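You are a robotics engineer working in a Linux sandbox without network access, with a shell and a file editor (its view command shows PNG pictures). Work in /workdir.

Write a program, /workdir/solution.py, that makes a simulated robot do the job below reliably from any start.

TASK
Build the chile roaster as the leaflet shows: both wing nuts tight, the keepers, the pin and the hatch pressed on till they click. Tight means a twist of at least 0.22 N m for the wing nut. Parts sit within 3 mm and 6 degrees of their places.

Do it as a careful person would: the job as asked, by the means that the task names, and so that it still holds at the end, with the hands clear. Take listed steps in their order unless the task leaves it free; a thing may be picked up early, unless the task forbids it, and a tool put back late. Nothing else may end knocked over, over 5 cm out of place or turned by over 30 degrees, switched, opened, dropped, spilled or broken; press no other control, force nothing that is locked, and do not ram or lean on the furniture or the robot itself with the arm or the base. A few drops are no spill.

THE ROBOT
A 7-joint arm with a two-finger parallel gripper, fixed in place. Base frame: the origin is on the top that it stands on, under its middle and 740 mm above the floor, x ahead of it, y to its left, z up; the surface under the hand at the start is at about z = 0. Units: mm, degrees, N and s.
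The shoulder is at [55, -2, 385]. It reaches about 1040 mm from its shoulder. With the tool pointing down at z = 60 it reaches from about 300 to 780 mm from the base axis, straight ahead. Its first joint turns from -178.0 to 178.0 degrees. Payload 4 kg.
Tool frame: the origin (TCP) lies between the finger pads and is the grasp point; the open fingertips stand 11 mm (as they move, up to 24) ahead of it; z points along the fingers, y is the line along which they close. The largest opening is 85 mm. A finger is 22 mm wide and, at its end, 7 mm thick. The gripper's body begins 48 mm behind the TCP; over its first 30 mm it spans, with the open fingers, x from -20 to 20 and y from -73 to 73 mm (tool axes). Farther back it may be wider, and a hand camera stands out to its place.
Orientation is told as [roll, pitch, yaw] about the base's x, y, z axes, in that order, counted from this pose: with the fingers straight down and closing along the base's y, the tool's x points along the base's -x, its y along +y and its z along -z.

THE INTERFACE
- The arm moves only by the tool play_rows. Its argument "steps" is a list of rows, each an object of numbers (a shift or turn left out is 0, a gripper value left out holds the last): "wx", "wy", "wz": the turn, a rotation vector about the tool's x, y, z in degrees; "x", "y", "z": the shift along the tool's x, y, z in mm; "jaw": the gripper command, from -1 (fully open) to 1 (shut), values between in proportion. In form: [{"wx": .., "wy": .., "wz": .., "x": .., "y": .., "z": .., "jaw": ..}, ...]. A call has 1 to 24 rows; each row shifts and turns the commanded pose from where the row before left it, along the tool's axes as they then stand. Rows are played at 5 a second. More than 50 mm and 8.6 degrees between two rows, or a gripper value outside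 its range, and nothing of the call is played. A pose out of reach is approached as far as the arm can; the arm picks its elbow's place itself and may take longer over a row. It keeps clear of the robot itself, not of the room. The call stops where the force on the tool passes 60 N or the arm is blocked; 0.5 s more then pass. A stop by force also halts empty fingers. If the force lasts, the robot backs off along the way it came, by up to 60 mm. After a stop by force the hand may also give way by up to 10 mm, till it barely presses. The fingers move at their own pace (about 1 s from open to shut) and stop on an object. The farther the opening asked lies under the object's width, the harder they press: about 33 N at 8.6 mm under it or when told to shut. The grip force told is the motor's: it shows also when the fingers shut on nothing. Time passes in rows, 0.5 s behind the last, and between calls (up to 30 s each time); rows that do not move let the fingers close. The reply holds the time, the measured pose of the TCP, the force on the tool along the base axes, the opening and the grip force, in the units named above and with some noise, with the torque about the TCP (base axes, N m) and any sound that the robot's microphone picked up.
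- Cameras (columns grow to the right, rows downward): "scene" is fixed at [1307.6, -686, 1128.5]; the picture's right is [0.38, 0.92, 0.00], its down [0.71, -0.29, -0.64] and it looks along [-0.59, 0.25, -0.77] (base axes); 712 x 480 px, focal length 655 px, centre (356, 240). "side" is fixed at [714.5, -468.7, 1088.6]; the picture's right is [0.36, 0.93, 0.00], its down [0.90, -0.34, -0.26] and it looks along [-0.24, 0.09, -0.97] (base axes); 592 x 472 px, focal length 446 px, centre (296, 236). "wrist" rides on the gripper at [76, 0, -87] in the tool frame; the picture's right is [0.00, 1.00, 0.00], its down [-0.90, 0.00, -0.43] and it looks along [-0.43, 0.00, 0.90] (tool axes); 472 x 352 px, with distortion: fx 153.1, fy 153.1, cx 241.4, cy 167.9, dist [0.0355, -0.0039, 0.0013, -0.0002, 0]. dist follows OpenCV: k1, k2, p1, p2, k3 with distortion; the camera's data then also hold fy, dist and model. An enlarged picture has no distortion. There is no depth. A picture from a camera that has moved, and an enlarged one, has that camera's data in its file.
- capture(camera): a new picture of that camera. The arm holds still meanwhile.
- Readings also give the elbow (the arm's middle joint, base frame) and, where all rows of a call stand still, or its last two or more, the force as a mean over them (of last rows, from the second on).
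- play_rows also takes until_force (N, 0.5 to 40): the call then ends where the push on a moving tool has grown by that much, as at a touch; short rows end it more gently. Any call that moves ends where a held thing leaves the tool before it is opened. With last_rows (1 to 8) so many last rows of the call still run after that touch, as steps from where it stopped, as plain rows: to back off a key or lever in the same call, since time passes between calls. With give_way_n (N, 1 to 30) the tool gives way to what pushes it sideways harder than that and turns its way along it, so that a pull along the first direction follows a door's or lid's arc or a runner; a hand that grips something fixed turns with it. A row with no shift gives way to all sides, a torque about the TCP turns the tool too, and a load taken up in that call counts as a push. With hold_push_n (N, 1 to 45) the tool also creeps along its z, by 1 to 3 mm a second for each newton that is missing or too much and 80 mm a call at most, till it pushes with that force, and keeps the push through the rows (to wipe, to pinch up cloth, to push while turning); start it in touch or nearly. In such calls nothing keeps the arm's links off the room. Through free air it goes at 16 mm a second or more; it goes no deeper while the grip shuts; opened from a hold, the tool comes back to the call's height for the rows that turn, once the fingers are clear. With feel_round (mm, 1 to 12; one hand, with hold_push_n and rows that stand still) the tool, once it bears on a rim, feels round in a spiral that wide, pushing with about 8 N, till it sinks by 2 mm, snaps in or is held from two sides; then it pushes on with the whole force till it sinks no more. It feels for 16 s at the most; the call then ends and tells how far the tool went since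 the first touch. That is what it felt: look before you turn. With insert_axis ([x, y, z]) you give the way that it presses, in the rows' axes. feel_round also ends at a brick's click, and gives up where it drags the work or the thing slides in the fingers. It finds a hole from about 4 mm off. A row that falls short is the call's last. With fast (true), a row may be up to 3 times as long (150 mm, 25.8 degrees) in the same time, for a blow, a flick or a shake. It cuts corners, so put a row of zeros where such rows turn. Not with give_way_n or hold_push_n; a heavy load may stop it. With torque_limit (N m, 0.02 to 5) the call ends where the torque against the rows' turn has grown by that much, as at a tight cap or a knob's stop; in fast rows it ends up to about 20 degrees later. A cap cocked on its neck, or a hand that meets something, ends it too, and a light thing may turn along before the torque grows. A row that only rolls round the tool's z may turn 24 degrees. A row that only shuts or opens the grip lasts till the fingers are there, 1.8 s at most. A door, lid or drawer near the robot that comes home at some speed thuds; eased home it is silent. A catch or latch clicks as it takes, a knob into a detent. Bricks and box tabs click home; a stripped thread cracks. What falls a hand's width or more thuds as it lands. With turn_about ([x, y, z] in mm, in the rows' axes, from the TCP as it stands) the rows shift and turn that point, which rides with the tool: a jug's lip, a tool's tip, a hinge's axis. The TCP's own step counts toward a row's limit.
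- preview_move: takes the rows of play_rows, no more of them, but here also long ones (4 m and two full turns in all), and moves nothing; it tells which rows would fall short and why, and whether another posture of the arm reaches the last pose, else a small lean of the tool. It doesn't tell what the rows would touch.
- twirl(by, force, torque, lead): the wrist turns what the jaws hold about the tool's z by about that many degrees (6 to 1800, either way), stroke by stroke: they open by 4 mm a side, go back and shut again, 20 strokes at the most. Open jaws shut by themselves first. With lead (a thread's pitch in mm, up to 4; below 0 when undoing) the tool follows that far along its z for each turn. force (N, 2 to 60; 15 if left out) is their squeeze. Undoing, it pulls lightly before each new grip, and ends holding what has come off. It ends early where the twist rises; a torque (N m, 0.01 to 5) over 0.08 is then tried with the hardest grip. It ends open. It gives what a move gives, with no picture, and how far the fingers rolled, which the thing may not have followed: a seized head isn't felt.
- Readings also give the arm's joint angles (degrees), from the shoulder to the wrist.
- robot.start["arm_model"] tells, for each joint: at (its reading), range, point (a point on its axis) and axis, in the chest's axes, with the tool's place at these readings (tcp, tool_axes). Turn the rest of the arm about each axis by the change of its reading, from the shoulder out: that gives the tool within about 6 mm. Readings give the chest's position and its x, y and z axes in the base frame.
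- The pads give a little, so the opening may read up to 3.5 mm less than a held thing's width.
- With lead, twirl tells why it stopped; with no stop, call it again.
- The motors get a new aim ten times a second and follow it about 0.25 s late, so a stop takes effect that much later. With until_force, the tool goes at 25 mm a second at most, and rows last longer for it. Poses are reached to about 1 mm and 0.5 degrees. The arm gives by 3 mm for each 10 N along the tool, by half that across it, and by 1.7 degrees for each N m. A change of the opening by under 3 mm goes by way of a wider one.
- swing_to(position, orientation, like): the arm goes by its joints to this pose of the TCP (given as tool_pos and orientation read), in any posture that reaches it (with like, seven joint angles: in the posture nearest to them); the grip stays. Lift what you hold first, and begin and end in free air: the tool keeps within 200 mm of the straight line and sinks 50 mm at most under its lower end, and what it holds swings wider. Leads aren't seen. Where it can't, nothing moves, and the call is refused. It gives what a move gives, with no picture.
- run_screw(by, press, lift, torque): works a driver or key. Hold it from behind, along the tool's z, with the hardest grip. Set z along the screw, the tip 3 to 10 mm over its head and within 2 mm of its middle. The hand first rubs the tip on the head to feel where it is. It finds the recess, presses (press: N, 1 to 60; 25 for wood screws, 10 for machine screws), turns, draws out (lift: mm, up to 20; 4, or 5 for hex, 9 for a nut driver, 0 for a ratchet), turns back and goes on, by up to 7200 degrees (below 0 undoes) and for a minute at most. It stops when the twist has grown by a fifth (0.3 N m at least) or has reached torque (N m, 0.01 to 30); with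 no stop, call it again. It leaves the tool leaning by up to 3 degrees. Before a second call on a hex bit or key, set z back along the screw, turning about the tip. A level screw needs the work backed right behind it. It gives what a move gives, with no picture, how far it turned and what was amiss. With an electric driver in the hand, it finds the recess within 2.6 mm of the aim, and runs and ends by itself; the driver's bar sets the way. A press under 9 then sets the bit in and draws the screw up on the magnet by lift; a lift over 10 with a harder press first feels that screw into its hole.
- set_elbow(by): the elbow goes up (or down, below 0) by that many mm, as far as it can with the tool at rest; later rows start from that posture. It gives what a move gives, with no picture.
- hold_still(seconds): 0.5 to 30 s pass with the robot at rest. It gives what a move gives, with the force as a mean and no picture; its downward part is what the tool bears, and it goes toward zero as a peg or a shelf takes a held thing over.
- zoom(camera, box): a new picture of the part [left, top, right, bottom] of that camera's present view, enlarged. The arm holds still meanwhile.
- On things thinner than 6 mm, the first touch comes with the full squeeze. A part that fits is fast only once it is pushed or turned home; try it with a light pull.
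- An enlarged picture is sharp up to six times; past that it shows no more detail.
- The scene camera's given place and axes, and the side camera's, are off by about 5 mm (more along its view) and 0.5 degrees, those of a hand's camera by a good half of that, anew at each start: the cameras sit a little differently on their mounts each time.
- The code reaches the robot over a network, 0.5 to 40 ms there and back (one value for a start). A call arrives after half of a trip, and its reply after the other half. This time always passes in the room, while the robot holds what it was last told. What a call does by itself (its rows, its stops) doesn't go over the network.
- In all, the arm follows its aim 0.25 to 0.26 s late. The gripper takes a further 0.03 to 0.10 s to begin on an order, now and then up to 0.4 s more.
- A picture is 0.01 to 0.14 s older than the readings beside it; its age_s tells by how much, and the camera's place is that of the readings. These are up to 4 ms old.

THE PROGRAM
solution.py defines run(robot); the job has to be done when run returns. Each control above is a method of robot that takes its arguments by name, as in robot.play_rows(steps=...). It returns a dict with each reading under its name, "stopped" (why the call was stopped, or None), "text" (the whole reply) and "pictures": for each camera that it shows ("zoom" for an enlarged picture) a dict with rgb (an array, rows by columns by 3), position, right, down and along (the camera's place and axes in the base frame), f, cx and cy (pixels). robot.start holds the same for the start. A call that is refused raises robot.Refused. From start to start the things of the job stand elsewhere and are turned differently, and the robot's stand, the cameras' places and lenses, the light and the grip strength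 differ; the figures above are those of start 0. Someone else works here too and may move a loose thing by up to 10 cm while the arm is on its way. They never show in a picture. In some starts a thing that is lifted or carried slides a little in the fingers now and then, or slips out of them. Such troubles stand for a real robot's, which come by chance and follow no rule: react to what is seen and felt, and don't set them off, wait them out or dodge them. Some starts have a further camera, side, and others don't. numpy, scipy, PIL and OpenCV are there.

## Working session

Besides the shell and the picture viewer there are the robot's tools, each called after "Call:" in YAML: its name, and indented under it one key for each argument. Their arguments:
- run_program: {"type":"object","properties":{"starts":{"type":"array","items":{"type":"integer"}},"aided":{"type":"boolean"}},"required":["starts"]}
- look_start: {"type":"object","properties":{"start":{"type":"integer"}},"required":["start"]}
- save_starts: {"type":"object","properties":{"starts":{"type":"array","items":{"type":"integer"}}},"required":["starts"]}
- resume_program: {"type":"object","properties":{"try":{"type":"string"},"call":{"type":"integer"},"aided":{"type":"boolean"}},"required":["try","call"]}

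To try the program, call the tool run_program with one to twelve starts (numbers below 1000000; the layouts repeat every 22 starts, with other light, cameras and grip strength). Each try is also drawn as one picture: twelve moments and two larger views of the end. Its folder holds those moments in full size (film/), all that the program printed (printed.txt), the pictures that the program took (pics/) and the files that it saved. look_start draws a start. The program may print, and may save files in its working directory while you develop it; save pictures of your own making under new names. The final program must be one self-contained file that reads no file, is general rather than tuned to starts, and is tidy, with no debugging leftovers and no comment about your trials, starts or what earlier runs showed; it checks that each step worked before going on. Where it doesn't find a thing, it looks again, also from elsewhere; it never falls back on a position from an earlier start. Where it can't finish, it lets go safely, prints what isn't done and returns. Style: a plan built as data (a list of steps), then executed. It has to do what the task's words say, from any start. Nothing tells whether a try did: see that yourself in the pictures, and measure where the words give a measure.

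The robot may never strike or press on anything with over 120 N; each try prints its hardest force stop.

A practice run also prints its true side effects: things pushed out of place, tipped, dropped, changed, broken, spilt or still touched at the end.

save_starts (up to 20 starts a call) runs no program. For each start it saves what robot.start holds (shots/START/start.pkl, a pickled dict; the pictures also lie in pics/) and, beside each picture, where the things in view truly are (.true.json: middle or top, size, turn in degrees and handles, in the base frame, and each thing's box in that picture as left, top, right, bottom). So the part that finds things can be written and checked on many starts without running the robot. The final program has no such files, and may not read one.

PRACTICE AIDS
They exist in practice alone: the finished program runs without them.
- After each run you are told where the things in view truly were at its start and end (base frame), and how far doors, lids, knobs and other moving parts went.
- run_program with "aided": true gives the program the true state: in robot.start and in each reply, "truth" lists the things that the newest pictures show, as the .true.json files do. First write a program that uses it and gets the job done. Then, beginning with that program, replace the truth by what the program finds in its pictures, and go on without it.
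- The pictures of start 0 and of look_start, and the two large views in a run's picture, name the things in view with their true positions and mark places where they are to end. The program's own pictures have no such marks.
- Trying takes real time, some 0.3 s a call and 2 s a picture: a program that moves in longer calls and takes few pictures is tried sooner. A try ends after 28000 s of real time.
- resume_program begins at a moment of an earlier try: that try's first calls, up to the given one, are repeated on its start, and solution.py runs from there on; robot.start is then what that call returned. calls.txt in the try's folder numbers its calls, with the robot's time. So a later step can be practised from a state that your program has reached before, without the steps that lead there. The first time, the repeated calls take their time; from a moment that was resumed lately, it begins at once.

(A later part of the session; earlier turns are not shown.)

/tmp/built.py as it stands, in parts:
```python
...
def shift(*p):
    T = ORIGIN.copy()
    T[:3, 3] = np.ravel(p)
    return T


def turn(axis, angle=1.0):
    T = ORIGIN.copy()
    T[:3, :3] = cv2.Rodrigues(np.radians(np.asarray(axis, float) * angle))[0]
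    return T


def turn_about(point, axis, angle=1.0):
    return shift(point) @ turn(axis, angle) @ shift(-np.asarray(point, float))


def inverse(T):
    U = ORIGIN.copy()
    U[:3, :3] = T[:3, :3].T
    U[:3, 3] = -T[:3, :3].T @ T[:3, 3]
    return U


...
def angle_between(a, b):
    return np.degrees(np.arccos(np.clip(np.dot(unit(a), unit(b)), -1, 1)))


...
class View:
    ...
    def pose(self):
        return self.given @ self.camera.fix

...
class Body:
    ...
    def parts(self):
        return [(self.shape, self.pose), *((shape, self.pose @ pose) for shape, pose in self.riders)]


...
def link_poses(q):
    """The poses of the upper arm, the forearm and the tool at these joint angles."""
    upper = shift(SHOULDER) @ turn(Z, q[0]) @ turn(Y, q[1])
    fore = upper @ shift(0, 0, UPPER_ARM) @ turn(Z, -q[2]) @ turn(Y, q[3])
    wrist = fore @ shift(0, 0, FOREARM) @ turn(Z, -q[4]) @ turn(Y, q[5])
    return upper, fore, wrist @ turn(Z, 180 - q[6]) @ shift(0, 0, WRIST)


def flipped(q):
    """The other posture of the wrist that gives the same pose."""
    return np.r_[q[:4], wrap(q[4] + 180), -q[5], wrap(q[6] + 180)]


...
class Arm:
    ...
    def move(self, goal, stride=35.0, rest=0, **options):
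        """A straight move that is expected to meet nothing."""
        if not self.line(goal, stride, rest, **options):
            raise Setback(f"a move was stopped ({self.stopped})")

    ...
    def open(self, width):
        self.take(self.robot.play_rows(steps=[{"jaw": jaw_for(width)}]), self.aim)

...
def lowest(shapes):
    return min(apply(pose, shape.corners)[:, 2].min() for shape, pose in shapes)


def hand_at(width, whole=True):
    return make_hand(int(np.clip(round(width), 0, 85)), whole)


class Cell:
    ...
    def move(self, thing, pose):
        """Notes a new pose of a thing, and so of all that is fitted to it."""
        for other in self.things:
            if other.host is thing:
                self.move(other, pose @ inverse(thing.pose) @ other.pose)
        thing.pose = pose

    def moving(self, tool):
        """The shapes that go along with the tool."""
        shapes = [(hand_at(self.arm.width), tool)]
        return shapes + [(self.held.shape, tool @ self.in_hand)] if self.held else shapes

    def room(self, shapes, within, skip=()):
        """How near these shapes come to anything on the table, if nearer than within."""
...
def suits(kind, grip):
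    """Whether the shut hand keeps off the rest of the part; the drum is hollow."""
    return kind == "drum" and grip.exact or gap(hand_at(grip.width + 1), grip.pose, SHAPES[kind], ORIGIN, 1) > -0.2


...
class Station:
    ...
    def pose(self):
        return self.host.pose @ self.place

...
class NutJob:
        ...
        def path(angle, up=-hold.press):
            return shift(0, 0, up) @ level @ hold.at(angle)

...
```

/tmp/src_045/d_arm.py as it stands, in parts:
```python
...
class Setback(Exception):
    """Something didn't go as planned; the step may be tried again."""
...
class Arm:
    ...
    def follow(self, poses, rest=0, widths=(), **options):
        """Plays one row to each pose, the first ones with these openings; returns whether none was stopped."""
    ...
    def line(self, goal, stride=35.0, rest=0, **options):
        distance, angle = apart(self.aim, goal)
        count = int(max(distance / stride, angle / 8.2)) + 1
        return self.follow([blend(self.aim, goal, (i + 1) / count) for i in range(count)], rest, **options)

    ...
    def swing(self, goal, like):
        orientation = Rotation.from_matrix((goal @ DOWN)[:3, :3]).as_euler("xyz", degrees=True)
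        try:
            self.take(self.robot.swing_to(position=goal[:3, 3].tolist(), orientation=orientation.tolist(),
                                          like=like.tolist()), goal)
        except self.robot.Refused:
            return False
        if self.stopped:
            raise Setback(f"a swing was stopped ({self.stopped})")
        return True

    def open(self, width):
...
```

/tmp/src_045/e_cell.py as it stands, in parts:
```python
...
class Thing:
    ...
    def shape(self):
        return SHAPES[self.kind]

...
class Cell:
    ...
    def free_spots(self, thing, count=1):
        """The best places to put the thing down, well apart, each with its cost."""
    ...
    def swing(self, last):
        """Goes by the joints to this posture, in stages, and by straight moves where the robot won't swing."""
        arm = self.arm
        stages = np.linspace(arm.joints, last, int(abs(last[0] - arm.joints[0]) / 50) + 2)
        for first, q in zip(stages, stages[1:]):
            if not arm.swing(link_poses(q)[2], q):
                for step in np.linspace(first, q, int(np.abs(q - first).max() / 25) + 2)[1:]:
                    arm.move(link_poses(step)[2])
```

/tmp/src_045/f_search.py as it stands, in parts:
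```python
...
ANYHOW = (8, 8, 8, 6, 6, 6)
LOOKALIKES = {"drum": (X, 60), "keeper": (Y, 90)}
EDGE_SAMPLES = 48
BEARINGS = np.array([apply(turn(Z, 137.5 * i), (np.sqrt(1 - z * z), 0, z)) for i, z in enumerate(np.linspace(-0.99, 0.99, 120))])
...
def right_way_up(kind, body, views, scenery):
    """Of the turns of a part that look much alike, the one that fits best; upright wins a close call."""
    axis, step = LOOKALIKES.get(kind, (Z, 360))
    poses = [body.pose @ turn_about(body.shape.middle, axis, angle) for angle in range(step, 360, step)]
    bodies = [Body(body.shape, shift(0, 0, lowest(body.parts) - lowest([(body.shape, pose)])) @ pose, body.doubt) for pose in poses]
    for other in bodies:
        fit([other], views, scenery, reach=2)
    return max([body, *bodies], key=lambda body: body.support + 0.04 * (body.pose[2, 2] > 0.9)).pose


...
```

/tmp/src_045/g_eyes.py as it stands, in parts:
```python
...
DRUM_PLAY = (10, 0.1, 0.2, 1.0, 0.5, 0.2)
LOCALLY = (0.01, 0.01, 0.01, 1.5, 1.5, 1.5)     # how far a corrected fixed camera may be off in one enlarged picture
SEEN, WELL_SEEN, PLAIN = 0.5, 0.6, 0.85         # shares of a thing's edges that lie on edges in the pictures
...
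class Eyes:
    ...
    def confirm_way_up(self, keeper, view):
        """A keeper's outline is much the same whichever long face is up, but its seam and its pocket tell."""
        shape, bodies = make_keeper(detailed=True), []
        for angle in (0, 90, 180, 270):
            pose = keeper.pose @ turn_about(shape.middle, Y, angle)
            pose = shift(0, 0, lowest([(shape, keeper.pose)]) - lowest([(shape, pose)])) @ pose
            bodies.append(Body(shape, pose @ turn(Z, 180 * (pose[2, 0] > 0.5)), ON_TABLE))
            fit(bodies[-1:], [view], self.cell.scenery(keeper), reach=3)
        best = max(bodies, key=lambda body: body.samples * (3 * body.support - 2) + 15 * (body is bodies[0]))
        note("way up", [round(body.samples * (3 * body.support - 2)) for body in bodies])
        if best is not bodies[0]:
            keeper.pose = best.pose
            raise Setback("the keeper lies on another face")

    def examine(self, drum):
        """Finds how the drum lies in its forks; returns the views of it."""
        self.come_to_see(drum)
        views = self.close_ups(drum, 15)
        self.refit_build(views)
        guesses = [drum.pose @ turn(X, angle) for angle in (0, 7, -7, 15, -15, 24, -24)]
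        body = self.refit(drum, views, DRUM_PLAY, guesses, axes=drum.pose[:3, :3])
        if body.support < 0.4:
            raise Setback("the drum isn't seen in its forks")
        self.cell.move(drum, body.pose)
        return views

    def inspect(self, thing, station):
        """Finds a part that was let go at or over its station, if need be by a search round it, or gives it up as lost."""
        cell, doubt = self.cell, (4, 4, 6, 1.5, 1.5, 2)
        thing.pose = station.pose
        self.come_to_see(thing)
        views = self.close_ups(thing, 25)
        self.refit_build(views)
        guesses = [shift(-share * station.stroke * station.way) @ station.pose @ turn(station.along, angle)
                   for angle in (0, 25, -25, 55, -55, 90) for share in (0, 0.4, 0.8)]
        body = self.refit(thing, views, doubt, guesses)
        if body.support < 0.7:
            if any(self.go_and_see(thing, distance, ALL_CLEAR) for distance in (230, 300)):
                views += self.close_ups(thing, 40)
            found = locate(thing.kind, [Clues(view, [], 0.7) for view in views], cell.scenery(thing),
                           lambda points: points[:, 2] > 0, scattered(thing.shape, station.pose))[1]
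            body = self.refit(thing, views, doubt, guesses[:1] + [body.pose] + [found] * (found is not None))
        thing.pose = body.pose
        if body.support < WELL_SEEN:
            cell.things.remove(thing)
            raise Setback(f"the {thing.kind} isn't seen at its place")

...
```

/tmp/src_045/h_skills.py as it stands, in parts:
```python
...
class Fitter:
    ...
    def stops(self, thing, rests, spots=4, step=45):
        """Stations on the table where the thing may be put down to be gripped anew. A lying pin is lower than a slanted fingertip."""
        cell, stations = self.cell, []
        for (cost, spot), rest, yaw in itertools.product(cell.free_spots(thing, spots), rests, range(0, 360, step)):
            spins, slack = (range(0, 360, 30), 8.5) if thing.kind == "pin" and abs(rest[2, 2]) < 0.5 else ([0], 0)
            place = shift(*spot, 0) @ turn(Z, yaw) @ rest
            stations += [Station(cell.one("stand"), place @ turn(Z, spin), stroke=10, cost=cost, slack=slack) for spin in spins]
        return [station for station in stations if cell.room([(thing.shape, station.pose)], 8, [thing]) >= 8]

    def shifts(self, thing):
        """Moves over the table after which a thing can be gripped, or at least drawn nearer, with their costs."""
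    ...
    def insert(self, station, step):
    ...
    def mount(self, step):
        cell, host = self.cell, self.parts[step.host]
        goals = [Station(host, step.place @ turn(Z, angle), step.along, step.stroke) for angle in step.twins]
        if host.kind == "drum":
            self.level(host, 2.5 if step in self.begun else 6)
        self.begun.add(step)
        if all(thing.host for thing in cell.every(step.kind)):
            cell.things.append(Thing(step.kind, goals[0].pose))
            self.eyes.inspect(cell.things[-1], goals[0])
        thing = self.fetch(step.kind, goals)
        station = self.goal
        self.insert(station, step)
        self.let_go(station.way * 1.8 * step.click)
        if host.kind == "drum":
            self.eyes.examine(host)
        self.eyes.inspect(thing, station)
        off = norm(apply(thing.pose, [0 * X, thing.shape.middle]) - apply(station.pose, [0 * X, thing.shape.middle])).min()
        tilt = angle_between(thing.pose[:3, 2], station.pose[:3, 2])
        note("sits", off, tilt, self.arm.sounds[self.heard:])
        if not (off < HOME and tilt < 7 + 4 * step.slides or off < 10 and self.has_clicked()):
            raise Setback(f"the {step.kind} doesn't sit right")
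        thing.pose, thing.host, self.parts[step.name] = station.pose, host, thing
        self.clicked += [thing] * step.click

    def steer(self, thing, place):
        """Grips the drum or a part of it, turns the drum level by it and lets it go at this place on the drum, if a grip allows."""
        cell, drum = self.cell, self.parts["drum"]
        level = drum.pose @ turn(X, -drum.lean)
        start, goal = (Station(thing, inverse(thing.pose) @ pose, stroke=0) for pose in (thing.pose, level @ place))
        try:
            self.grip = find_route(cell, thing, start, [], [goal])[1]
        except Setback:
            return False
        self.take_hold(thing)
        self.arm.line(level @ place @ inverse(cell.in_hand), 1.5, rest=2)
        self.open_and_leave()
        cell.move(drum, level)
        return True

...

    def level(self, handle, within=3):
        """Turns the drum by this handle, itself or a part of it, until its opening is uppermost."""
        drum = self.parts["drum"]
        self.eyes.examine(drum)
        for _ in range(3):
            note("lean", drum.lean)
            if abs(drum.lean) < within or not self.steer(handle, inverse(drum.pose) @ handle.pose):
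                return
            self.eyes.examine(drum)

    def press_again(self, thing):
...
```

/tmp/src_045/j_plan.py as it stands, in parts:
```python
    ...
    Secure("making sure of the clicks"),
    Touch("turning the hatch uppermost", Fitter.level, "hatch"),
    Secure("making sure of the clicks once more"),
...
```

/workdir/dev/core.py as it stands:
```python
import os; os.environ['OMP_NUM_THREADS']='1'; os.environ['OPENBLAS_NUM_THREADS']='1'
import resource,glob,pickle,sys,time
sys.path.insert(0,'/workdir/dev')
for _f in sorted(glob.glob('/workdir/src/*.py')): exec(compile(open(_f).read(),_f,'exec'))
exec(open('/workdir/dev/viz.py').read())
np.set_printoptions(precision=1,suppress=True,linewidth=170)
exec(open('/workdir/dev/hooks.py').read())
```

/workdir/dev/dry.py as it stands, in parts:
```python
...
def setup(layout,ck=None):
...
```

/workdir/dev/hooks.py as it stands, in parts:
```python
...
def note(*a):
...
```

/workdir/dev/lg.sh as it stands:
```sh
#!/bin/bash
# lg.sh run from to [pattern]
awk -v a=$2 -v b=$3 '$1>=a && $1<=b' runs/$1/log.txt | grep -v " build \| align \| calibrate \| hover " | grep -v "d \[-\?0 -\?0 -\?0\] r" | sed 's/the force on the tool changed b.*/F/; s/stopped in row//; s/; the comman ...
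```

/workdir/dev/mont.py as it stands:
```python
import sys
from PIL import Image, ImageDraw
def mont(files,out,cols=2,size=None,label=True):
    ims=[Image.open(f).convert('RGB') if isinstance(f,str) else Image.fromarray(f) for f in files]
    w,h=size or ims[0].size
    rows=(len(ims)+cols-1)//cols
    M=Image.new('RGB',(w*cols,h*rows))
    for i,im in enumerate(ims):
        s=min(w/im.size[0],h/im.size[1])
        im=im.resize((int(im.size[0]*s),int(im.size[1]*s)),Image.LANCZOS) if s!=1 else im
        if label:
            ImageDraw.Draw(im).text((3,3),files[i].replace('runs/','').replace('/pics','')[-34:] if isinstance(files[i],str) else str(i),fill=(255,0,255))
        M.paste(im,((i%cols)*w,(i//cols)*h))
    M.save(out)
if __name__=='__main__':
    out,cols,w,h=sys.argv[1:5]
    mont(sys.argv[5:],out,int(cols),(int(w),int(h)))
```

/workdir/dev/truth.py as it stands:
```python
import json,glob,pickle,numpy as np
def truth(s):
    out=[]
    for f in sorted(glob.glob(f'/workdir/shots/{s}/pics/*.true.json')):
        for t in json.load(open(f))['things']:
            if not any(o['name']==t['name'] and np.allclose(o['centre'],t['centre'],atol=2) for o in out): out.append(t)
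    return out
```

```bash
cd /workdir; free -m | head -2; dev/lg.sh 046_start165 1395 1580 | head -70; R=runs/046_start165; python dev/mont.py /tmp/m.png 1 1416 352 $R/fit153.jpg $R/fit154.jpg $R/fit166.jpg
```

```text
               total        used        free      shared  buff/cache   available
Mem:            3987         342        3690          13         156        3644
1395 over (15.19 [0 0.26 0])
1397 pushed 4 (0.46 [0.64 -0.51 0]) [-0.4 2 -1.6] 54 F
1403 fit148 spreader d [0.82 -0.88 -0.06] r [-0.29 0.23 0.02] sup 0.99 681 
1403 sits 1.03 0.37 ()
1403 CHECKPOINT drum 1402.6 cpu 195 rss 374
1403 route drum 0.18 lean 0 0.08 12.6 20 True [0 -0 1] [-0 -0 1]
1406   way 135 2 1 [50 39 1 99 -1 41 -47] [41 27 0 131 0 22 -126]
1412 fit149 drum d [0.04 -1.58 0.03] r [-0.04 0 -0.48] sup 0.95 355 
1418 gripped 12.8 12.6 [0.08 0.46 -0.69] [0.2 -0.04 -0.04]
1423   way 135 3 2 [39 14 2 128 -1 38 -121] [54 29 0 97 0 53 38]
1433 fit151 drum d [-0.03 0.95 -1.79] r [-1.17 0.33 -0.05] sup 0.93 898 
1437 over (27.44 [0.4 -0.27 0])
1440 pushed 4 (0.83 [0.2 -0.19 0]) [-0.3 0 -4.4] 12.8  F
1445 fit153 drum d [0.19 0.4 0.3] r [-1.01 -0.13 0.27] sup 0.69 908 18
1451 fit154 drum d [35.76 1.87 0.72] r [1.13 -22.52 -178.32] sup 0.87 1935 3
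1451 sits 1.04 14.49 ()
1451 SETBACK drum the drum doesn't sit right
1451 CHECKPOINT drum 1451.4 cpu 216 rss 374
1451 route drum 0.52 lean 14.45 0.08 12.6 20 True [0 -0.25 0.97] [-0 -0 1]
1469 fit162 drum d [-0.08 0.35 -0.5] r [1.11 0.01 0.04] sup 0.81 920 
1475 gripped 12.7 12.6 [-1.36 -0.39 -0.44] [-1.56 -0.51 0.42]
1479   way 55 2 2 [59 36 -0 83 8 72 30] [44 39 0 80 0 61 -132]
1489 fit164 drum d [0.34 0.02 -2.25] r [-0.93 -1.39 -0.31] sup 0.85 870 14
1496 over (27.37 [0.82 0.02 0])
1499 pushed 4 (0.97 [0.51 -0.62 0]) [-2 0.7 -2.8] 12.7  F
1505 fit166 drum d [0.84 0.55 -1.98] r [1.96 -0.03 0.32] sup 0.54 978 18
1512 fit167 drum d [36.24 1.52 0.6] r [0.66 -14.69 -179.38] sup 0.91 1982 3
1512 sits 0.96 9.45 ()
1512 SETBACK drum the drum doesn't sit right
1512 CHECKPOINT drum 1512 cpu 243 rss 374
1512 route drum 0.56 lean 0.59 9.96 12.6 20 True [0 -0.16 0.99] [-0 -0 1]
1529   way 55 1 1 [51 33 -1 90 1 56 -123] [54 32 0 99 -0 48 38]
1539 fit175 drum d [-0.28 0.67 0.11] r [0.26 -0.15 0.03] sup 0.95 937 
1544 gripped 12.8 12.6 [0.63 -0.53 -0.06] [-1.24 0.14 0.2]
1549   way 55 2 2 [53 30 -2 97 1 53 37] [48 44 0 71 7 72 -139]
1560 fit177 drum d [1.01 0.13 -1.27] r [-0.81 -0.01 -0.21] sup 0.94 858 
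1564 over (27.97 [0.48 0.22 0])
1568 pushed 4 (0.77 [0.67 0.92 0]) [-1.2 0.4 -2.4] 12.8  F
1573 fit179 drum d [0.7 0.53 0.64] r [-0.01 0.15 -0] sup 0.95 962 
1573 sits 0.92 0.15 ()
1573 CHECKPOINT left keeper 1572.9 cpu 248 rss 374
1573 route keeper 0.77 lean 0.01 0.08 43.8 22 True [0 -0 1] [0 0 1]
1576   way 135 1 2 [50 46 3 71 5 70 -138] [32 36 0 110 -0 34 120]
1576   way 175 1 2 [50 46 3 71 5 70 -138] [32 31 0 108 -0 40 120]
```

View /tmp/m.png

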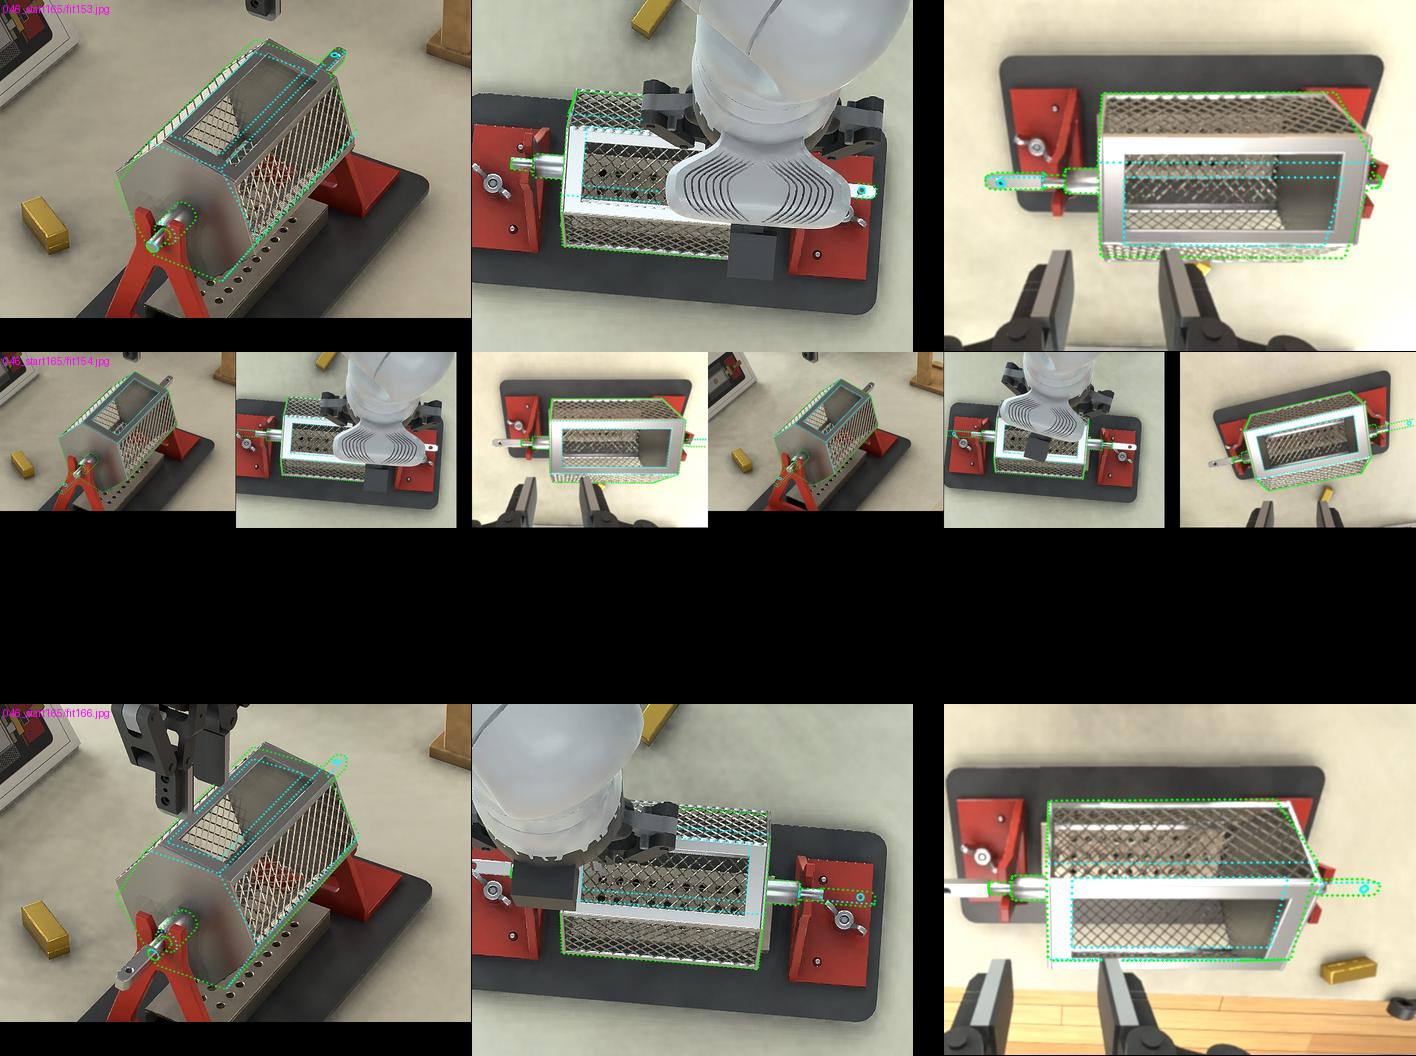

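```bash
cd /workdir; grep -n SETBACK runs/046_start15{0,1,4,5}/log.txt runs/046_start1{61,71}/log.txt | cut -c1-130; echo; T=$(grep "isn't seen on its stud" runs/046_start151/log.txt | cut -d' ' -f1); dev/lg.sh 046_start151 $((T-45)) $((T+45)); T=$(grep "missed the spreader" runs/046_start151/log.txt | cut -d' ' -f1); echo; dev/lg.sh 046_start151 $((T-35)) $((T+130))
```

```text
runs/046_start150/log.txt:498:1391 SETBACK flame spreader the spreader isn't where it was
runs/046_start151/log.txt:317:1035 SETBACK tightening the right wing nut the nut isn't seen on its stud
runs/046_start151/log.txt:421:1366 SETBACK flame spreader the fingers missed the spreader
runs/046_start151/log.txt:434:1410 SETBACK flame spreader no grip leads the spreader to its place
runs/046_start154/log.txt:381:1140 SETBACK drum the drum doesn't sit right
runs/046_start154/log.txt:428:1272 SETBACK right keeper no grip leads the keeper to its place
runs/046_start154/log.txt:438:1308 SETBACK right keeper no grip leads the keeper to its place
runs/046_start154/log.txt:531:1588 SETBACK linch pin no grip leads the pin to its place
runs/046_start155/log.txt:360:1080 SETBACK flame spreader the fingers missed the spreader
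runs/046_start161/log.txt:452:1247 SETBACK right keeper a swing was stopped (the held thing left the tool; the commanded pose is n
runs/046_start171/log.txt:66:178 SETBACK left wing nut a swing was stopped (the held thing left the tool; the commanded pose is no
runs/046_start171/log.txt:426:1247 SETBACK flame spreader the spreader isn't where it was

1000 stroke 0 -24.55 -92 to -91.95 w 3.8 [1.9 0.2 -0.8] q3 -8.6 None
1005 fit103 nut d [-0.09 -0.01 0.33] r [-0 -0.01 1.37] sup 0.95 143 
1005 nut at -90.58 3.16 total 1157.67 drag 0.98
1008   way 55 2 2 [28 60 -52 112 -111 -47 40] [67 38 0 128 -93 -6 68]
1010   way 95 2 2 [26 56 -56 111 -116 -50 44] [65 30 0 131 47 8 -71]
1026 stroke 20 89.42 12 to 11.92 w 0 [0 -0.4 0.3] q3 16.6 None
1031 fit105 nut d [-0.01 0.02 -0] r [0.19 0.06 126.19] sup 0.34 145 
1033 fit107 nut d [0.08 0.01 -0.29] r [0.19 0.06 123.88] sup 0.29 150 
1035 fit109 nut d [0.11 -0.01 -0.44] r [0.16 0.04 99.49] sup 0.28 148 
1035 SETBACK tightening the right wing nut the nut isn't seen on its stud
1039 CHECKPOINT tightening the right wing nut 1039.3 cpu 147 rss 373
1047 fit120 nut d [-0.2 -0.1 0.43] r [0.16 0.05 108.42] sup 0.97 144 
1053   way 55 2 2 [50 39 -10 113 12 30 -76] [62 38 -0 128 -84 -5 65]
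1068 stroke 20 89.34 12 to 11.84 w 14.2 [-1.8 -1.5 -0.2] q3 -19.4 None
1072 fit122 nut d [-0.02 -0.17 0.23] r [0 -0 -4.59] sup 0.98 168 
1072 nut at -23.75 2.72 total 1374.66 drag 0.9

1331 fit144 nut d [-0.1 -0.05 0.11] r [0.25 0.08 167.15] sup 0.99 150 
1331 nut at 157.21 0.75 total 2245.69 drag 0.83
1331 tightness 0.28 0.26 3.14
1337 stroke 5 -22.79 -48 to -25.95 w 14.1 [-1.6 2.7 0.8] q3 3.5  7: the torque grew by the amount as
1338    -28.95 0.17 14.3 [1.95 1.84 -1.79]
1340    -31.95 0.32 14.7 [0.82 2.49 -1.81]
1341    -34.95 0.44 15.3 [0.14 1.88 -2.32]
1342    -37.95 0.33 15.5 [-2.76 1.21 -0.64]
1345   rest (0.37 0.4 0.34 0.32)
1345 twist 0.39
1348 fit146 nut d [-0.05 -0.03 0.14] r [-0 -0 -1.48] sup 0.97 151 
1348 nut at -29.46 0.77 total 2250.89 drag 1.28
1348 tightness 0.39 0.39 6.68
1348 CHECKPOINT flame spreader 1348.3 cpu 175 rss 373
1348 route spreader 3.02 lean 14.99 14.91 53.8 22 True [-0 -0 1] [-0 -0 1]
1352   way 135 2 2 [64 35 -4 110 35 45 -126] [16 72 0 28 -14 73 -111]
1353   way 175 2 2 [63 33 -5 108 33 48 -123] [16 71 -0 25 -14 78 -112]
1359 fit147 spreader d [-0.31 0.65 -0.02] r [-0 -0 0.05] sup 1 302 
1363 gripped 76.6 53.8 [-0.89 -3.66 -4.29] [0.3 -1.9 3.8]
1366 SETBACK flame spreader the fingers missed the spreader
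1375 spot spreader 0.83 [812.68 240.67 8.04] [-0 -0 1]
1375 CHECKPOINT flame spreader 1374.8 cpu 185 rss 373
1394   way 135 1 2 [22 48 -5 69 6 43 -66] [15 73 0 25 -1 63 4]
1408 shove [-112.58 65 0] [-111.19 66.81 0.96] 20 [0.8 -0.2 0.6] None
1410 SETBACK flame spreader no grip leads the spreader to its place
1419 spot spreader 0.81 [705.83 286.6 8.04] [-0 -0 1]
1419 CHECKPOINT flame spreader 1419.1 cpu 200 rss 373
1419 route spreader 1.44 lean 0.01 0.09 53.8 22 True [-0 -0 1] [0 0 1]
1432 fit164 spreader d [-0.67 0.16 0] r [-0.01 -0.01 -0.05] sup 1 288 
1438 gripped 53.9 53.8 [0.61 0.68 0.28] [0.11 0.09 0.01]
1442   way 135 2 2 [20 69 -13 33 12 79 53] [40 40 -0 91 -0 48 -35]
1443   way 175 2 2 [20 68 -13 29 12 84 53] [40 39 -0 90 -0 51 -35]
1450 fit166 spreader d [-0.9 -0.67 4.51] r [-0.1 -4.41 0.03] sup 0.99 555 
1454 over (13.84 [-0.31 -0.73 0])
1457 pushed 4 (-0.06 [0.51 -0.42 -0]) [0 0.2 -1.9] 53.9 F
1462 fit168 spreader d [0.58 -0.47 -0.22] r [-0.36 -0.03 0.15] sup 0.99 573 
1462 sits 0.62 0.36 ()
1462 CHECKPOINT drum 1462 cpu 204 rss 373
1462 route drum 0.18 lean 0.21 0.09 12.6 20 True [0 -0 1] [0 0 1]
1466   way 135 2 1 [45 40 4 98 -0 40 -36] [47 29 -0 127 -0 25 -107]
1467   way 175 2 2 [45 36 4 96 0 45 -36] [47 23 0 124 -0 33 -107]
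1473 fit169 drum d [-0.22 -0.1 -0.02] r [-0.06 -0.02 -0.36] sup 0.91 350 
1478 gripped 12.7 12.6 [0.01 0.58 -0.68] [-0.08 0.15 0.15]
1483   way 135 3 2 [45 20 1 120 -1 39 -104] [36 43 0 72 -0 65 -121]
1484   way 175 2 2 [46 16 1 116 -1 47 -104] [36 41 0 71 -0 68 -121]
1488 fit171 drum d [0.62 0.53 -1.9] r [-0.99 0.52 0.2] sup 0.94 951 
1492 over (27.07 [0.92 0.23 -0])
1496 pushed 4 (1.07 [0.78 0.31 -0]) [-2.1 0.4 -1.1] 12.7  F
```

```bash
cd /workdir; R=runs/046_start151; awk '$1>=1000 && $1<=1047' $R/log.txt | cut -c1-120; python dev/mont.py /tmp/m.png 4 472 352 $R/fit103.jpg $R/fit105.jpg $R/fit107.jpg $R/fit120.jpg
```

```text
1000 stroke 0 -24.55 -92 to -91.95 w 3.8 [1.9 0.2 -0.8] q3 -8.6 None
1005 fit102 build d [0.02 -0.49 -0] r [-0 -0 0.22] sup 0.96 290 
1005 fit103 nut d [-0.09 -0.01 0.33] r [-0 -0.01 1.37] sup 0.95 143 
1005 nut at -90.58 3.16 total 1157.67 drag 0.98
1008   way 55 2 2 [28 60 -52 112 -111 -47 40] [67 38 0 128 -93 -6 68]
1010   way 95 2 2 [26 56 -56 111 -116 -50 44] [65 30 0 131 47 8 -71]
1026 stroke 20 89.42 12 to 11.92 w 0 [0 -0.4 0.3] q3 16.6 None
1031 fit104 build d [10.35 1.38 -0] r [-0 -0 -1.39] sup 0.27 163 3
1031 fit105 nut d [-0.01 0.02 -0] r [0.19 0.06 126.19] sup 0.34 145 
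1033 fit106 build d [4.39 1.93 -0] r [0 -0 0.33] sup 0.25 241 3
1033 fit107 nut d [0.08 0.01 -0.29] r [0.19 0.06 123.88] sup 0.29 150 
1035 fit108 build d [1.91 -13.15 -0] r [-0 -0 1.29] sup 0.19 380 3
1035 fit109 nut d [0.11 -0.01 -0.44] r [0.16 0.04 99.49] sup 0.28 148 
1035 SETBACK tightening the right wing nut the nut isn't seen on its stud
1039 fit110 build d [25.54 -9.97 -0] r [-0 -0 1.52] sup 0.88 2766 3
1039 fit111 holder d [-0 0 -0] r [-0 0 0] sup 0.84 970 
1039 fit112 spreader d [-0 -0 -0] r [-0 -0 0] sup 0.98 675 
1039 fit113 hatch d [0 -0 0] r [-0 0 0] sup 0.97 416 
1039 fit114 drum d [-0 -0 0] r [0 -0 -0] sup 0.83 751 
1039 fit115 crank d [-0 -0 0] r [0 0 -0] sup 0.83 327 
1039 fit116 keeper d [-0 -0 -0] r [-0 -0 0] sup 0.9 261 
1039 fit117 keeper d [-0 0 -0] r [0 0 -0] sup 0.88 294 
1039 fit118 pin d [0 0 -0] r [-0 0 0] sup 0.74 337 
1039 CHECKPOINT tightening the right wing nut 1039.3 cpu 147 rss 373
1047 fit119 build d [-0.07 0.46 -0] r [-0 -0 0.01] sup 0.96 286 
1047 fit120 nut d [-0.2 -0.1 0.43] r [0.16 0.05 108.42] sup 0.97 144 
```

View /tmp/m.png

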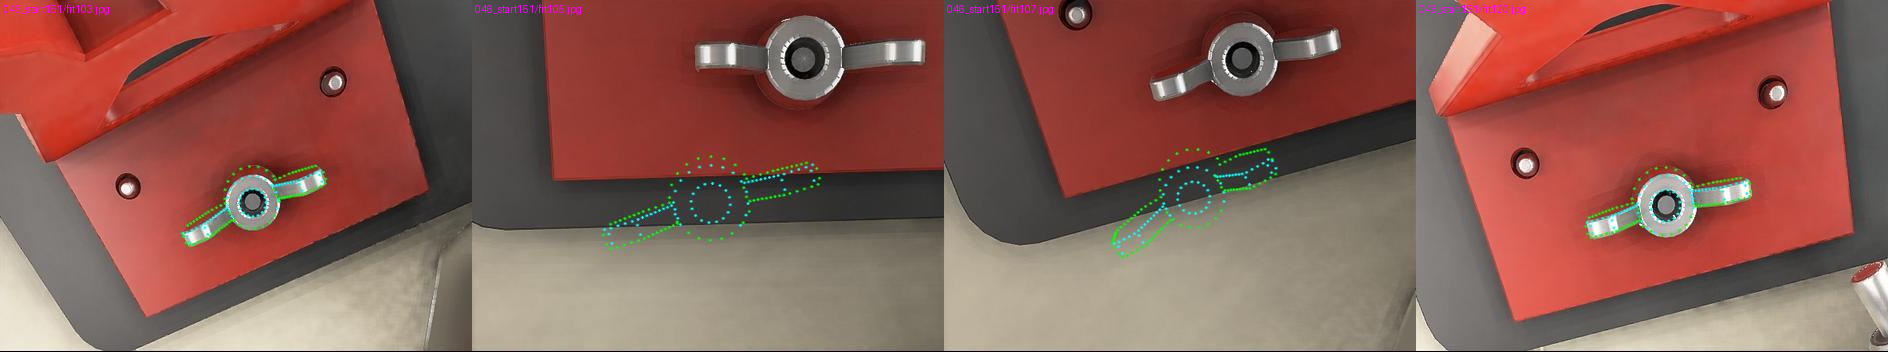

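```bash
cd /workdir; R=runs/046_start151; awk '$2>=1003 && $2<=1028' $R/calls.txt; ls $R/film; cat > /tmp/sw.py <<'E'
import sys; sys.argv=['x']
exec(open('/workdir/dev/dry.py').read().split("if __name__")[0])
cks=sorted(glob.glob('runs/046_start151/ck_*.pkl'),key=lambda p:float(p.split('ck_')[1][:-4]))
p=[p for p in cks if '1039' in p][0]
r,f=setup(19,p); c=f.cell; b=c.one('base'); print(b.pose[:3,3]); c.move(b,shift(-25.5,10,0)@b.pose); print(b.pose[:3,3])
r.width=13; f.arm.width=13
a=np.array([26,56,-56,111,-116,-50,44.]); z=np.array([65,30,0,131,47,8,-71.])
for z in (z,flipped(z)):
  print(z)
  for q in np.linspace(a,z,11):
    T=link_poses(q)[2]; print(q.round(),T[:3,3].round(),round(lowest(c.moving(T))),round(c.room(c.moving(T),100)))
E
python /tmp/sw.py
```

```text
543 1003.3 s play_rows
544 1004.8 s play_rows
545 1004.8 s zoom
546 1006.1 s play_rows
547 1007.8 s play_rows
548 1009.6 s play_rows
549 1019.2 s swing_to
550 1020.6 s play_rows
551 1022.1 s play_rows
552 1026.3 s play_rows
553 1027.3 s play_rows
00_0s.png
01_72s.png
02_132s.png
03_187s.png
04_298s.png
05_418s.png
06_649s.png
07_894s.png
08_1108s.png
09_1294s.png
10_1596s.png
11_1814s.png
[466.6 326.1   0. ]
[441.1 336.1   0. ]
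[ 65.  30.   0. 131.  47.   8. -71.]
[  26.   56.  -56.  111. -116.  -50.   44.] [269. 377. 112.] 87 43
[  30.   53.  -50.  113. -100.  -44.   32.] [310. 413. 114.] 87 34
[ 34.  51. -45. 115. -83. -38.  21.] [328. 453. 128.] 99 39
[ 38.  48. -39. 117. -67. -33.  10.] [324. 487. 145.] 115 61
[ 42.  46. -34. 119. -51. -27.  -2.] [302. 509. 157.] 128 80
[ 46.  43. -28. 121. -34. -21. -14.] [271. 514. 163.] 133 90
[ 49.  40. -22. 123. -18. -15. -25.] [240. 500. 161.] 131 81
[ 53.  38. -17. 125.  -2.  -9. -36.] [219. 470. 154.] 125 81
[ 57.  35. -11. 127.  14.  -4. -48.] [213. 428. 147.] 118 86
[ 61.  33.  -6. 129.  31.   2. -60.] [224. 381. 145.] 117 79
[ 65.  30.   0. 131.  47.   8. -71.] [251. 335. 153.] 127 44
[  65.   30.    0.  131. -133.   -8.  109.]
[  26.   56.  -56.  111. -116.  -50.   44.] [269. 377. 112.] 87 43
[  30.   53.  -50.  113. -118.  -46.   50.] [259. 368. 105.] 81 38
[  34.   51.  -45.  115. -119.  -42.   57.] [252. 359. 101.] 76 36
[  38.   48.  -39.  117. -121.  -37.   64.] [247. 351. 100.] 75 36
[  42.   46.  -34.  119. -123.  -33.   70.] [245. 343. 100.] 75 35
[  46.   43.  -28.  121. -124.  -29.   76.] [244. 338. 104.] 79 35
[  49.   40.  -22.  123. -126.  -25.   83.] [244. 334. 110.] 84 34
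[  53.   38.  -17.  125. -128.  -21.   90.] [245. 332. 117.] 92 36
[  57.   35.  -11.  127. -130.  -16.   96.] [247. 331. 127.] 101 37
[  61.   33.   -6.  129. -131.  -12.  102.] [249. 333. 139.] 113 40
[  65.   30.    0.  131. -133.   -8.  109.] [251. 335. 153.] 127 44
```

```bash
cd /workdir; dev/lg.sh 046_start154 1560 1720 | grep -v " way "| head -40; cat > /tmp/kp.py <<'E'
import sys; sys.argv=['x']
exec(open('/workdir/dev/dry.py').read().split("if __name__")[0])
G=[g for g in GRIPS['keeper'] if suits('keeper',g)]
print(len(GRIPS['keeper']),len(G))
R=FIRM_RESTS['keeper']+OTHER_RESTS['keeper']
def ok(rest,g,lim=STEEPEST):
    return angle_between((rest@g.pose)[:3,2],-Z)<lim and lowest([(hand_at(g.width+g.spare),rest@g.pose),(hand_at(g.width+1),rest@g.pose)])>1.4
for i,a in enumerate(R):
    print(a[2,:3].round(2),[sum(ok(a,g) and ok(b,g) for g in G) for b in R])
for i,j in ((1,2),(2,0)):
  a,b=R[i],R[j]
  for g in G:
    if angle_between((a@g.pose)[:3,2],-Z)<STEEPEST and angle_between((b@g.pose)[:3,2],-Z)<STEEPEST and g.spare==10 and g.pose[1,1]>0:
        print(i,j,g.width,round(angle_between((a@g.pose)[:3,2],-Z)),round(g.cost,1),[round(lowest([(hand_at(g.width+g.spare),r@g.pose),(hand_at(g.width+1),r@g.pose)]),1) for r in (a,b)])
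E
python /tmp/kp.py
```

```text
1562 gripped 13.7 14 [0.01 0.36 0.23] [-0.02 -0.19 0.04]
1569 pushed 2.5 (-0.77 [-0.22 -0.27 0]) [-0.1 0.1 1] 13.7  F
1573 fit199 pin d [-0.44 0.18 -0.28] r [-0.18 -1.96 0.24] sup 0.92 334 
1587 shove [25.98 15 0] [26.03 14.9 0.78] 0 [0.8 0.8 -0.6] None
1588 SETBACK linch pin no grip leads the pin to its place
1598 spot pin 0.61 [198.62 -309.09 6.82] [-1 0 -0]
1598 spot pin 0.61 [198.62 -309.09 6.82] [-1 0 -0]
1608 closer pin 0.68 [198.97 -309.06 6.82] [-1 0 -0]
1608 CHECKPOINT linch pin 1608.2 cpu 275 rss 320
1614 fit204 drum d [0.18 -0.1 0.03] r [-0.07 -0 -0.05] sup 0.95 1000 
1614 lean 0.6
1614 route pin 7.19 lean 45 44.49 14 22 True [-1 0 -0] [-0.01 -0.01 1]
1624 fit205 pin d [1.1 0.82 0.02] r [-0 -0.06 -0.83] sup 0.98 54 
1629 gripped 13.4 14 [0.05 0.05 0.26] [-0.04 0.12 -0.19]
1644 fit207 pin d [0.43 0.2 -2.14] r [-0.1 -2.83 0.98] sup 0.93 146 
1648 over (17.89 [-0.56 0.42 0])
1650 pushed 4 (5.32 [-0.07 0.17 0]) [0.4 -0.7 0.3] 13.4 F
1652 HEARD heard: snap
1652 felt (0.22 [-0.04 0.14 0]) [-0.74 0.71 4.69]  5: it sank and bears again, or is held from two sides
1659 fit209 drum d [-0.62 0.19 0.02] r [-0.62 0 -0.04] sup 0.98 767 
1662 fit211 pin d [0.04 0.11 0.65] r [0.3 0.35 -0.46] sup 0.97 132 
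1662 sits 0.66 0.47 (snap)
1662 CHECKPOINT hatch 1662 cpu 281 rss 320
1664 fit213 drum d [-0.16 0.06 0.03] r [-0.07 0 0] sup 0.98 780 
1664 lean -0.08
1664 route hatch 0.88 lean 0.09 0.09 20 22 True [0 -0 1] [-0 -0 1]
1684 fit214 hatch d [0.75 0.67 -0.03] r [-0.01 0.03 0.08] sup 1 204 
1689 gripped 20 20 [-0.28 -0.26 -0.37] [0.1 0.08 0.23]
1704 fit216 hatch d [-0.4 -0.25 0.42] r [-0.18 0.32 0.35] sup 0.98 448 
1709 over (11.34 [0.27 -0 -0])
1710 HEARD heard: snap
1710 pushed 4 (1.14 [-0.02 -0.29 0]) [0.5 0.3 0.3] 20 F
1716 fit218 drum d [0.18 -0.37 -0] r [-2.15 0 0.02] sup 0.89 567 
1719 fit220 hatch d [-0.08 -2.18 0.97] r [3.23 0.01 -0.11] sup 0.99 481 
1719 sits 1.6 3.23 (snap)
1719 CHECKPOINT making sure of the clicks 1719.3 cpu 289 rss 320
1719 CHECKPOINT turning the hatch uppermost 1719.3 cpu 289 rss 320
1248 1248
[0. 0. 1.] [np.int64(208), np.int64(0), np.int64(0), np.int64(18)]
[ 0.  0. -1.] [np.int64(0), np.int64(88), np.int64(0), np.int64(8)]
[-1.  0.  0.] [np.int64(0), np.int64(0), np.int64(52), np.int64(0)]
[ 0. -1.  0.] [np.int64(18), np.int64(8), np.int64(0), np.int64(224)]
1 2 43.8 30 0.8 [np.float64(-4.4), np.float64(-27.7)]
1 2 43.8 30 1.4 [np.float64(-0.9), np.float64(-25.7)]
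1 2 43.8 30 1.7 [np.float64(-7.9), np.float64(-21.6)]
1 2 43.8 30 2.3 [np.float64(-4.4), np.float64(-19.6)]
1 2 43.8 30 1.7 [np.float64(-0.9), np.float64(-33.7)]
1 2 43.8 30 2.3 [np.float64(2.6), np.float64(-31.7)]
1 2 43.8 45 0.8 [np.float64(-5.6), np.float64(-5.0)]
1 2 43.8 45 1.4 [np.float64(-2.8), np.float64(-2.2)]
1 2 43.8 45 1.7 [np.float64(-10.6), np.float64(-0.1)]
1 2 43.8 45 2.3 [np.float64(-7.7), np.float64(2.8)]
1 2 43.8 45 1.7 [np.float64(-0.7), np.float64(-10.0)]
1 2 43.8 45 2.3 [np.float64(2.2), np.float64(-7.1)]
1 2 43.8 60 0.8 [np.float64(-5.9), np.float64(-3.8)]
1 2 43.8 60 1.4 [np.float64(-3.9), np.float64(-0.3)]
1 2 43.8 60 1.7 [np.float64(-12.0), np.float64(-0.3)]
1 2 43.8 60 2.3 [np.float64(-10.0), np.float64(3.2)]
1 2 43.8 60 1.7 [np.float64(0.1), np.float64(-7.3)]
1 2 43.8 60 2.3 [np.float64(2.1), np.float64(-3.8)]
2 0 43.8 30 0.8 [np.float64(-3.8), np.float64(-25.3)]
2 0 43.8 30 1.4 [np.float64(-0.3), np.float64(-23.3)]
2 0 43.8 30 1.7 [np.float64(-7.3), np.float64(-19.2)]
2 0 43.8 30 2.3 [np.float64(-3.8), np.float64(-17.2)]
2 0 43.8 30 1.7 [np.float64(-0.3), np.float64(-31.3)]
2 0 43.8 30 2.3 [np.float64(3.2), np.float64(-29.3)]
2 0 43.8 45 0.8 [np.float64(-5.0), np.float64(-2.6)]
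2 0 43.8 45 1.4 [np.float64(-2.2), np.float64(0.2)]
2 0 43.8 45 1.7 [np.float64(-10.0), np.float64(2.3)]
2 0 43.8 45 2.3 [np.float64(-7.1), np.float64(5.2)]
2 0 43.8 45 1.7 [np.float64(-0.1), np.float64(-7.6)]
2 0 43.8 45 2.3 [np.float64(2.8), np.float64(-4.7)]
2 0 43.8 60 0.8 [np.float64(-5.3), np.float64(-1.4)]
2 0 43.8 60 1.4 [np.float64(-3.3), np.float64(2.1)]
2 0 43.8 60 1.7 [np.float64(-11.4), np.float64(2.1)]
2 0 43.8 60 2.3 [np.float64(-9.4), np.float64(5.6)]
2 0 43.8 60 1.7 [np.float64(0.7), np.float64(-4.9)]
2 0 43.8 60 2.3 [np.float64(2.7), np.float64(-1.4)]
```

```bash
cd /workdir; cat > /tmp/e.py <<'E'
import sys; sys.path.insert(0,'dev'); from ed import *
sub('src/f_search.py','''LOOKALIKES = {"drum": (X, 60), "keeper": (Y, 90)}
''','''LOOKALIKES = {"drum": [turn(X, roll) @ turn(Z, spin) for roll in range(0, 360, 60) for spin in (0, 180) if roll or spin],
              "keeper": [turn_about(SHAPES["keeper"].middle, Y, angle) for angle in (90, 180, 270)]}
''')
sub('src/f_search.py','''    axis, step = LOOKALIKES.get(kind, (Z, 360))
    poses = [body.pose @ turn_about(body.shape.middle, axis, angle) for angle in range(step, 360, step)]
''','''    poses = [body.pose @ move for move in LOOKALIKES.get(kind, [])]
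''')
sub('src/g_eyes.py','''LOCALLY = ''','''ROLLS = (0, 7, -7, 15, -15, 24, -24)            # guesses at how far the drum has rolled in its forks
LOCALLY = ''')
sub('src/g_eyes.py','''for angle in (0, 7, -7, 15, -15, 24, -24)]''','''for angle in ROLLS]''')
sub('src/g_eyes.py','''        guesses = [shift(-share * station.stroke * station.way) @ station.pose @ turn(station.along, angle)
                   for angle in (0, 25, -25, 55, -55, 90) for share in (0, 0.4, 0.8)]
''','''        axis, angles = (X, ROLLS) if thing.kind == "drum" else (station.along, (0, 25, -25, 55, -55, 90))
        guesses = [shift(-share * station.stroke * station.way) @ station.pose @ turn(axis, angle)
                   for angle in angles for share in (0, 0.4, 0.8)]
''')
sub('src/g_eyes.py','''        for angle in (0, 90, 180, 270):
            pose = keeper.pose @ turn_about(shape.middle, Y, angle)
            pose = shift''','''        for pose in keeper.pose @ [ORIGIN, *LOOKALIKES["keeper"]]:
            pose = shift''')
sub('src/h_skills.py','''        tilt = angle_between(thing.pose[:3, 2], station.pose[:3, 2])
''','''        axis = 0 if step.kind == "drum" else 2
        tilt = angle_between(thing.pose[:3, axis], station.pose[:3, axis])
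''')
sub('src/h_skills.py','''        """Stations on the table where the thing may be put down to be gripped anew. A lying pin is lower than a slanted fingertip."""
        cell, stations = self.cell, []
        for (cost, spot), rest, yaw in itertools.product(cell.free_spots(thing, spots), rests, range(0, 360, step)):
            spins, slack = (range(0, 360, 30), 8.5) if thing.kind == "pin" and abs(rest[2, 2]) < 0.5 else ([0], 0)
''','''        """Stations on the table where the thing may be put down to be gripped anew.

        A keeper and a lying pin are lower than a slanted fingertip, so they are let go just over the table.
        """
        cell, stations = self.cell, []
        for (cost, spot), rest, yaw in itertools.product(cell.free_spots(thing, spots), rests, range(0, 360, step)):
            rolls = thing.kind == "pin" and abs(rest[2, 2]) < 0.5
            spins, slack = range(0, 360, 30) if rolls else [0], 8.5 * (rolls or thing.kind == "keeper")
''')
sub('src/h_skills.py','''    def steer(self, thing, place):''','''    def steer(self, thing, place, askew=0):''')
sub('src/h_skills.py','''        self.arm.line(level @ place @ inverse(cell.in_hand), 1.5, rest=2)''','''        self.arm.line(level @ turn(Z, askew) @ place @ inverse(cell.in_hand), 1.5, rest=2)''')
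sub('src/h_skills.py','''    def level(self, handle, within=3):
        """Turns the drum by this handle, itself or a part of it, until its opening is uppermost."""
        drum = self.parts["drum"]
        self.eyes.examine(drum)
        for _ in range(3):
            note("lean", drum.lean)
            if abs(drum.lean) < within or not self.steer(handle, inverse(drum.pose) @ handle.pose):
                return
            self.eyes.examine(drum)
''','''    def level(self, drum, within):
        """Turns the open drum until its opening is uppermost."""
        self.eyes.examine(drum)
        for _ in range(3):
            note("lean", drum.lean)
            if abs(drum.lean) < within or not self.steer(drum, ORIGIN):
                return
            self.eyes.examine(drum)

    def steady(self, hatch):
        """Turns the hatch uppermost, and lays the axle's ends against opposite sides of the forks so that it doesn't roll away."""
        drum = hatch.host
        self.eyes.examine(drum)
        for askew in (2.5, -2.5, 3.5, -3.5):
            note("lean", drum.lean)
            if not self.steer(hatch, inverse(drum.pose) @ hatch.pose, askew):
                return
            self.arm.follow([self.arm.aim], rest=23)
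            self.eyes.examine(drum)
            if abs(drum.lean) < 3:
                return
''')
sub('src/j_plan.py','Fitter.level, "hatch"','Fitter.steady, "hatch"')
sub('src/e_cell.py','''int(abs(last[0] - arm.joints[0]) / 50) + 2)''','''int(np.abs(last - arm.joints)[[0, 4]].max() / 50) + 2)''')
sub('src/d_arm.py','''            raise Setback(f"a swing was stopped ({self.stopped})")
''','''            raise Setback(f"a swing was stopped ({self.stopped})")
        note("  swung off by", (self.joints - like).round()) if np.abs(self.joints - like).max() > 12 else 0
''')
E
python /tmp/e.py; timeout 500 python dev/t_rests.py keeper
```

```text
keeper [0.0, 0.0, 1.0] 1/0>0/w44 1/0>0/w44 1/0>0/w44 2s
keeper [0.0, 0.0, -1.0] 40/0>0/w44 40/0>0/w44 40/0>0/w44 17s
keeper [-1.0, 0.0, 0.0] 20/0>0/w17 20/0>0/w17 7/30>60/w44 4s
keeper [0.0, -1.0, 0.0] 59/30>60/w15 38/30>60/w17 19/45>45/w15 15s
```

```bash
cd /workdir; cat dev/t_keeper.py | head -40; ls runs/046_start165/pics | tail -4; cat runs/046_start165/pics/$(ls runs/046_start165/pics | grep json | tail -1)
```

```text
exec(open('/workdir/dev/core.py').read())
from PIL import Image
import os
def load(p):
    d=json.load(open(p[:-4]+'.json')); d['rgb']=np.array(Image.open(p).convert('RGB')); return d
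if not os.path.exists('/tmp/keepers.pkl'):
    out=[]
    for run in sorted(glob.glob('runs/04[345]_start*')):
        for j in sorted(glob.glob(run+'/pics/*zoom.json')):
            d=json.load(open(j))
            if not (d['position'][2]<230 and d['f']>600): continue
            d=load(j[:-5]+'.png'); h=cv2.cvtColor(d['rgb'],cv2.COLOR_RGB2HSV); m=(h[...,0]>15)&(h[...,0]<36)&(h[...,1]>140)
            if not(0.06<m.mean()<0.3 and m[150:200,200:270].mean()>0.8): continue
            v=View(d,Camera((0.3,0.3,0.3,3,3,4))); ys,xs=np.nonzero(m); r=v.pose[:3,:3]@np.r_[(np.array([xs.mean(),ys.mean()])-v.centre)/v.f,1]
            c=v.pose[:3,3]+r*(10-v.pose[2,3])/r[2]; bs=[]
            for yaw in range(0,180,20):
                b=Body(SHAPES['keeper'],shift(*c[:2],0)@turn(Z,yaw),ON_TABLE); fit([b],[v],[],reach=8); bs.append(b)
            b=max(bs,key=lambda b:b.support)
            if b.support>0.85: out.append((j[:-5]+'.png',b.pose))
    pickle.dump(out,open('/tmp/keepers.pkl','wb'))
K=pickle.load(open('/tmp/keepers.pkl','rb'))
seam=[(prism([(-21,6.1),(21,6.1)],0,[s*7.6]),s*X) for s in (-1,1)]
def rect(a,b): return [(-a,-b),(a,-b),(a,b),(-a,b)]
M=Shape(SHAPES['keeper'].pieces,seam+[(prism(rect(3.4,17.6),2,[0]),-Z)],1.5)
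ims=[]
for p,pose in K:
    v=View(load(p),Camera((0.3,0.3,0.3,3,3,4))); bs=[]
    for a in (0,90,180,270):
        P=pose@turn_about(M.middle,Y,a); P=shift(0,0,-lowest([(M,P)]))@P
        b=Body(M,P,ON_TABLE); fit([b],[v],[],reach=3); bs.append(b)
    sc=[round(b.samples*(3*b.support-2)) for b in bs]
    print(p[5:-9],sc,[b.samples for b in bs],np.argmax(sc))
    ims.append(overlay(v,[(M,bs[np.argmax(sc)].pose)]))
mont(ims[-24:],'/tmp/m.png',6,(310,232),False)
993_zoom.json
993_zoom.png
994_zoom.json
994_zoom.png
{"position": [559.2, 376.4, 259.7], "right": [0.0357, -0.9994, 0.0005], "down": [-0.9026, -0.0321, 0.4294], "along": [-0.4291, -0.0158, -0.9031], "f": 608.2, "cx": 235.4, "cy": 59.1, "age_s": 0.03}
```

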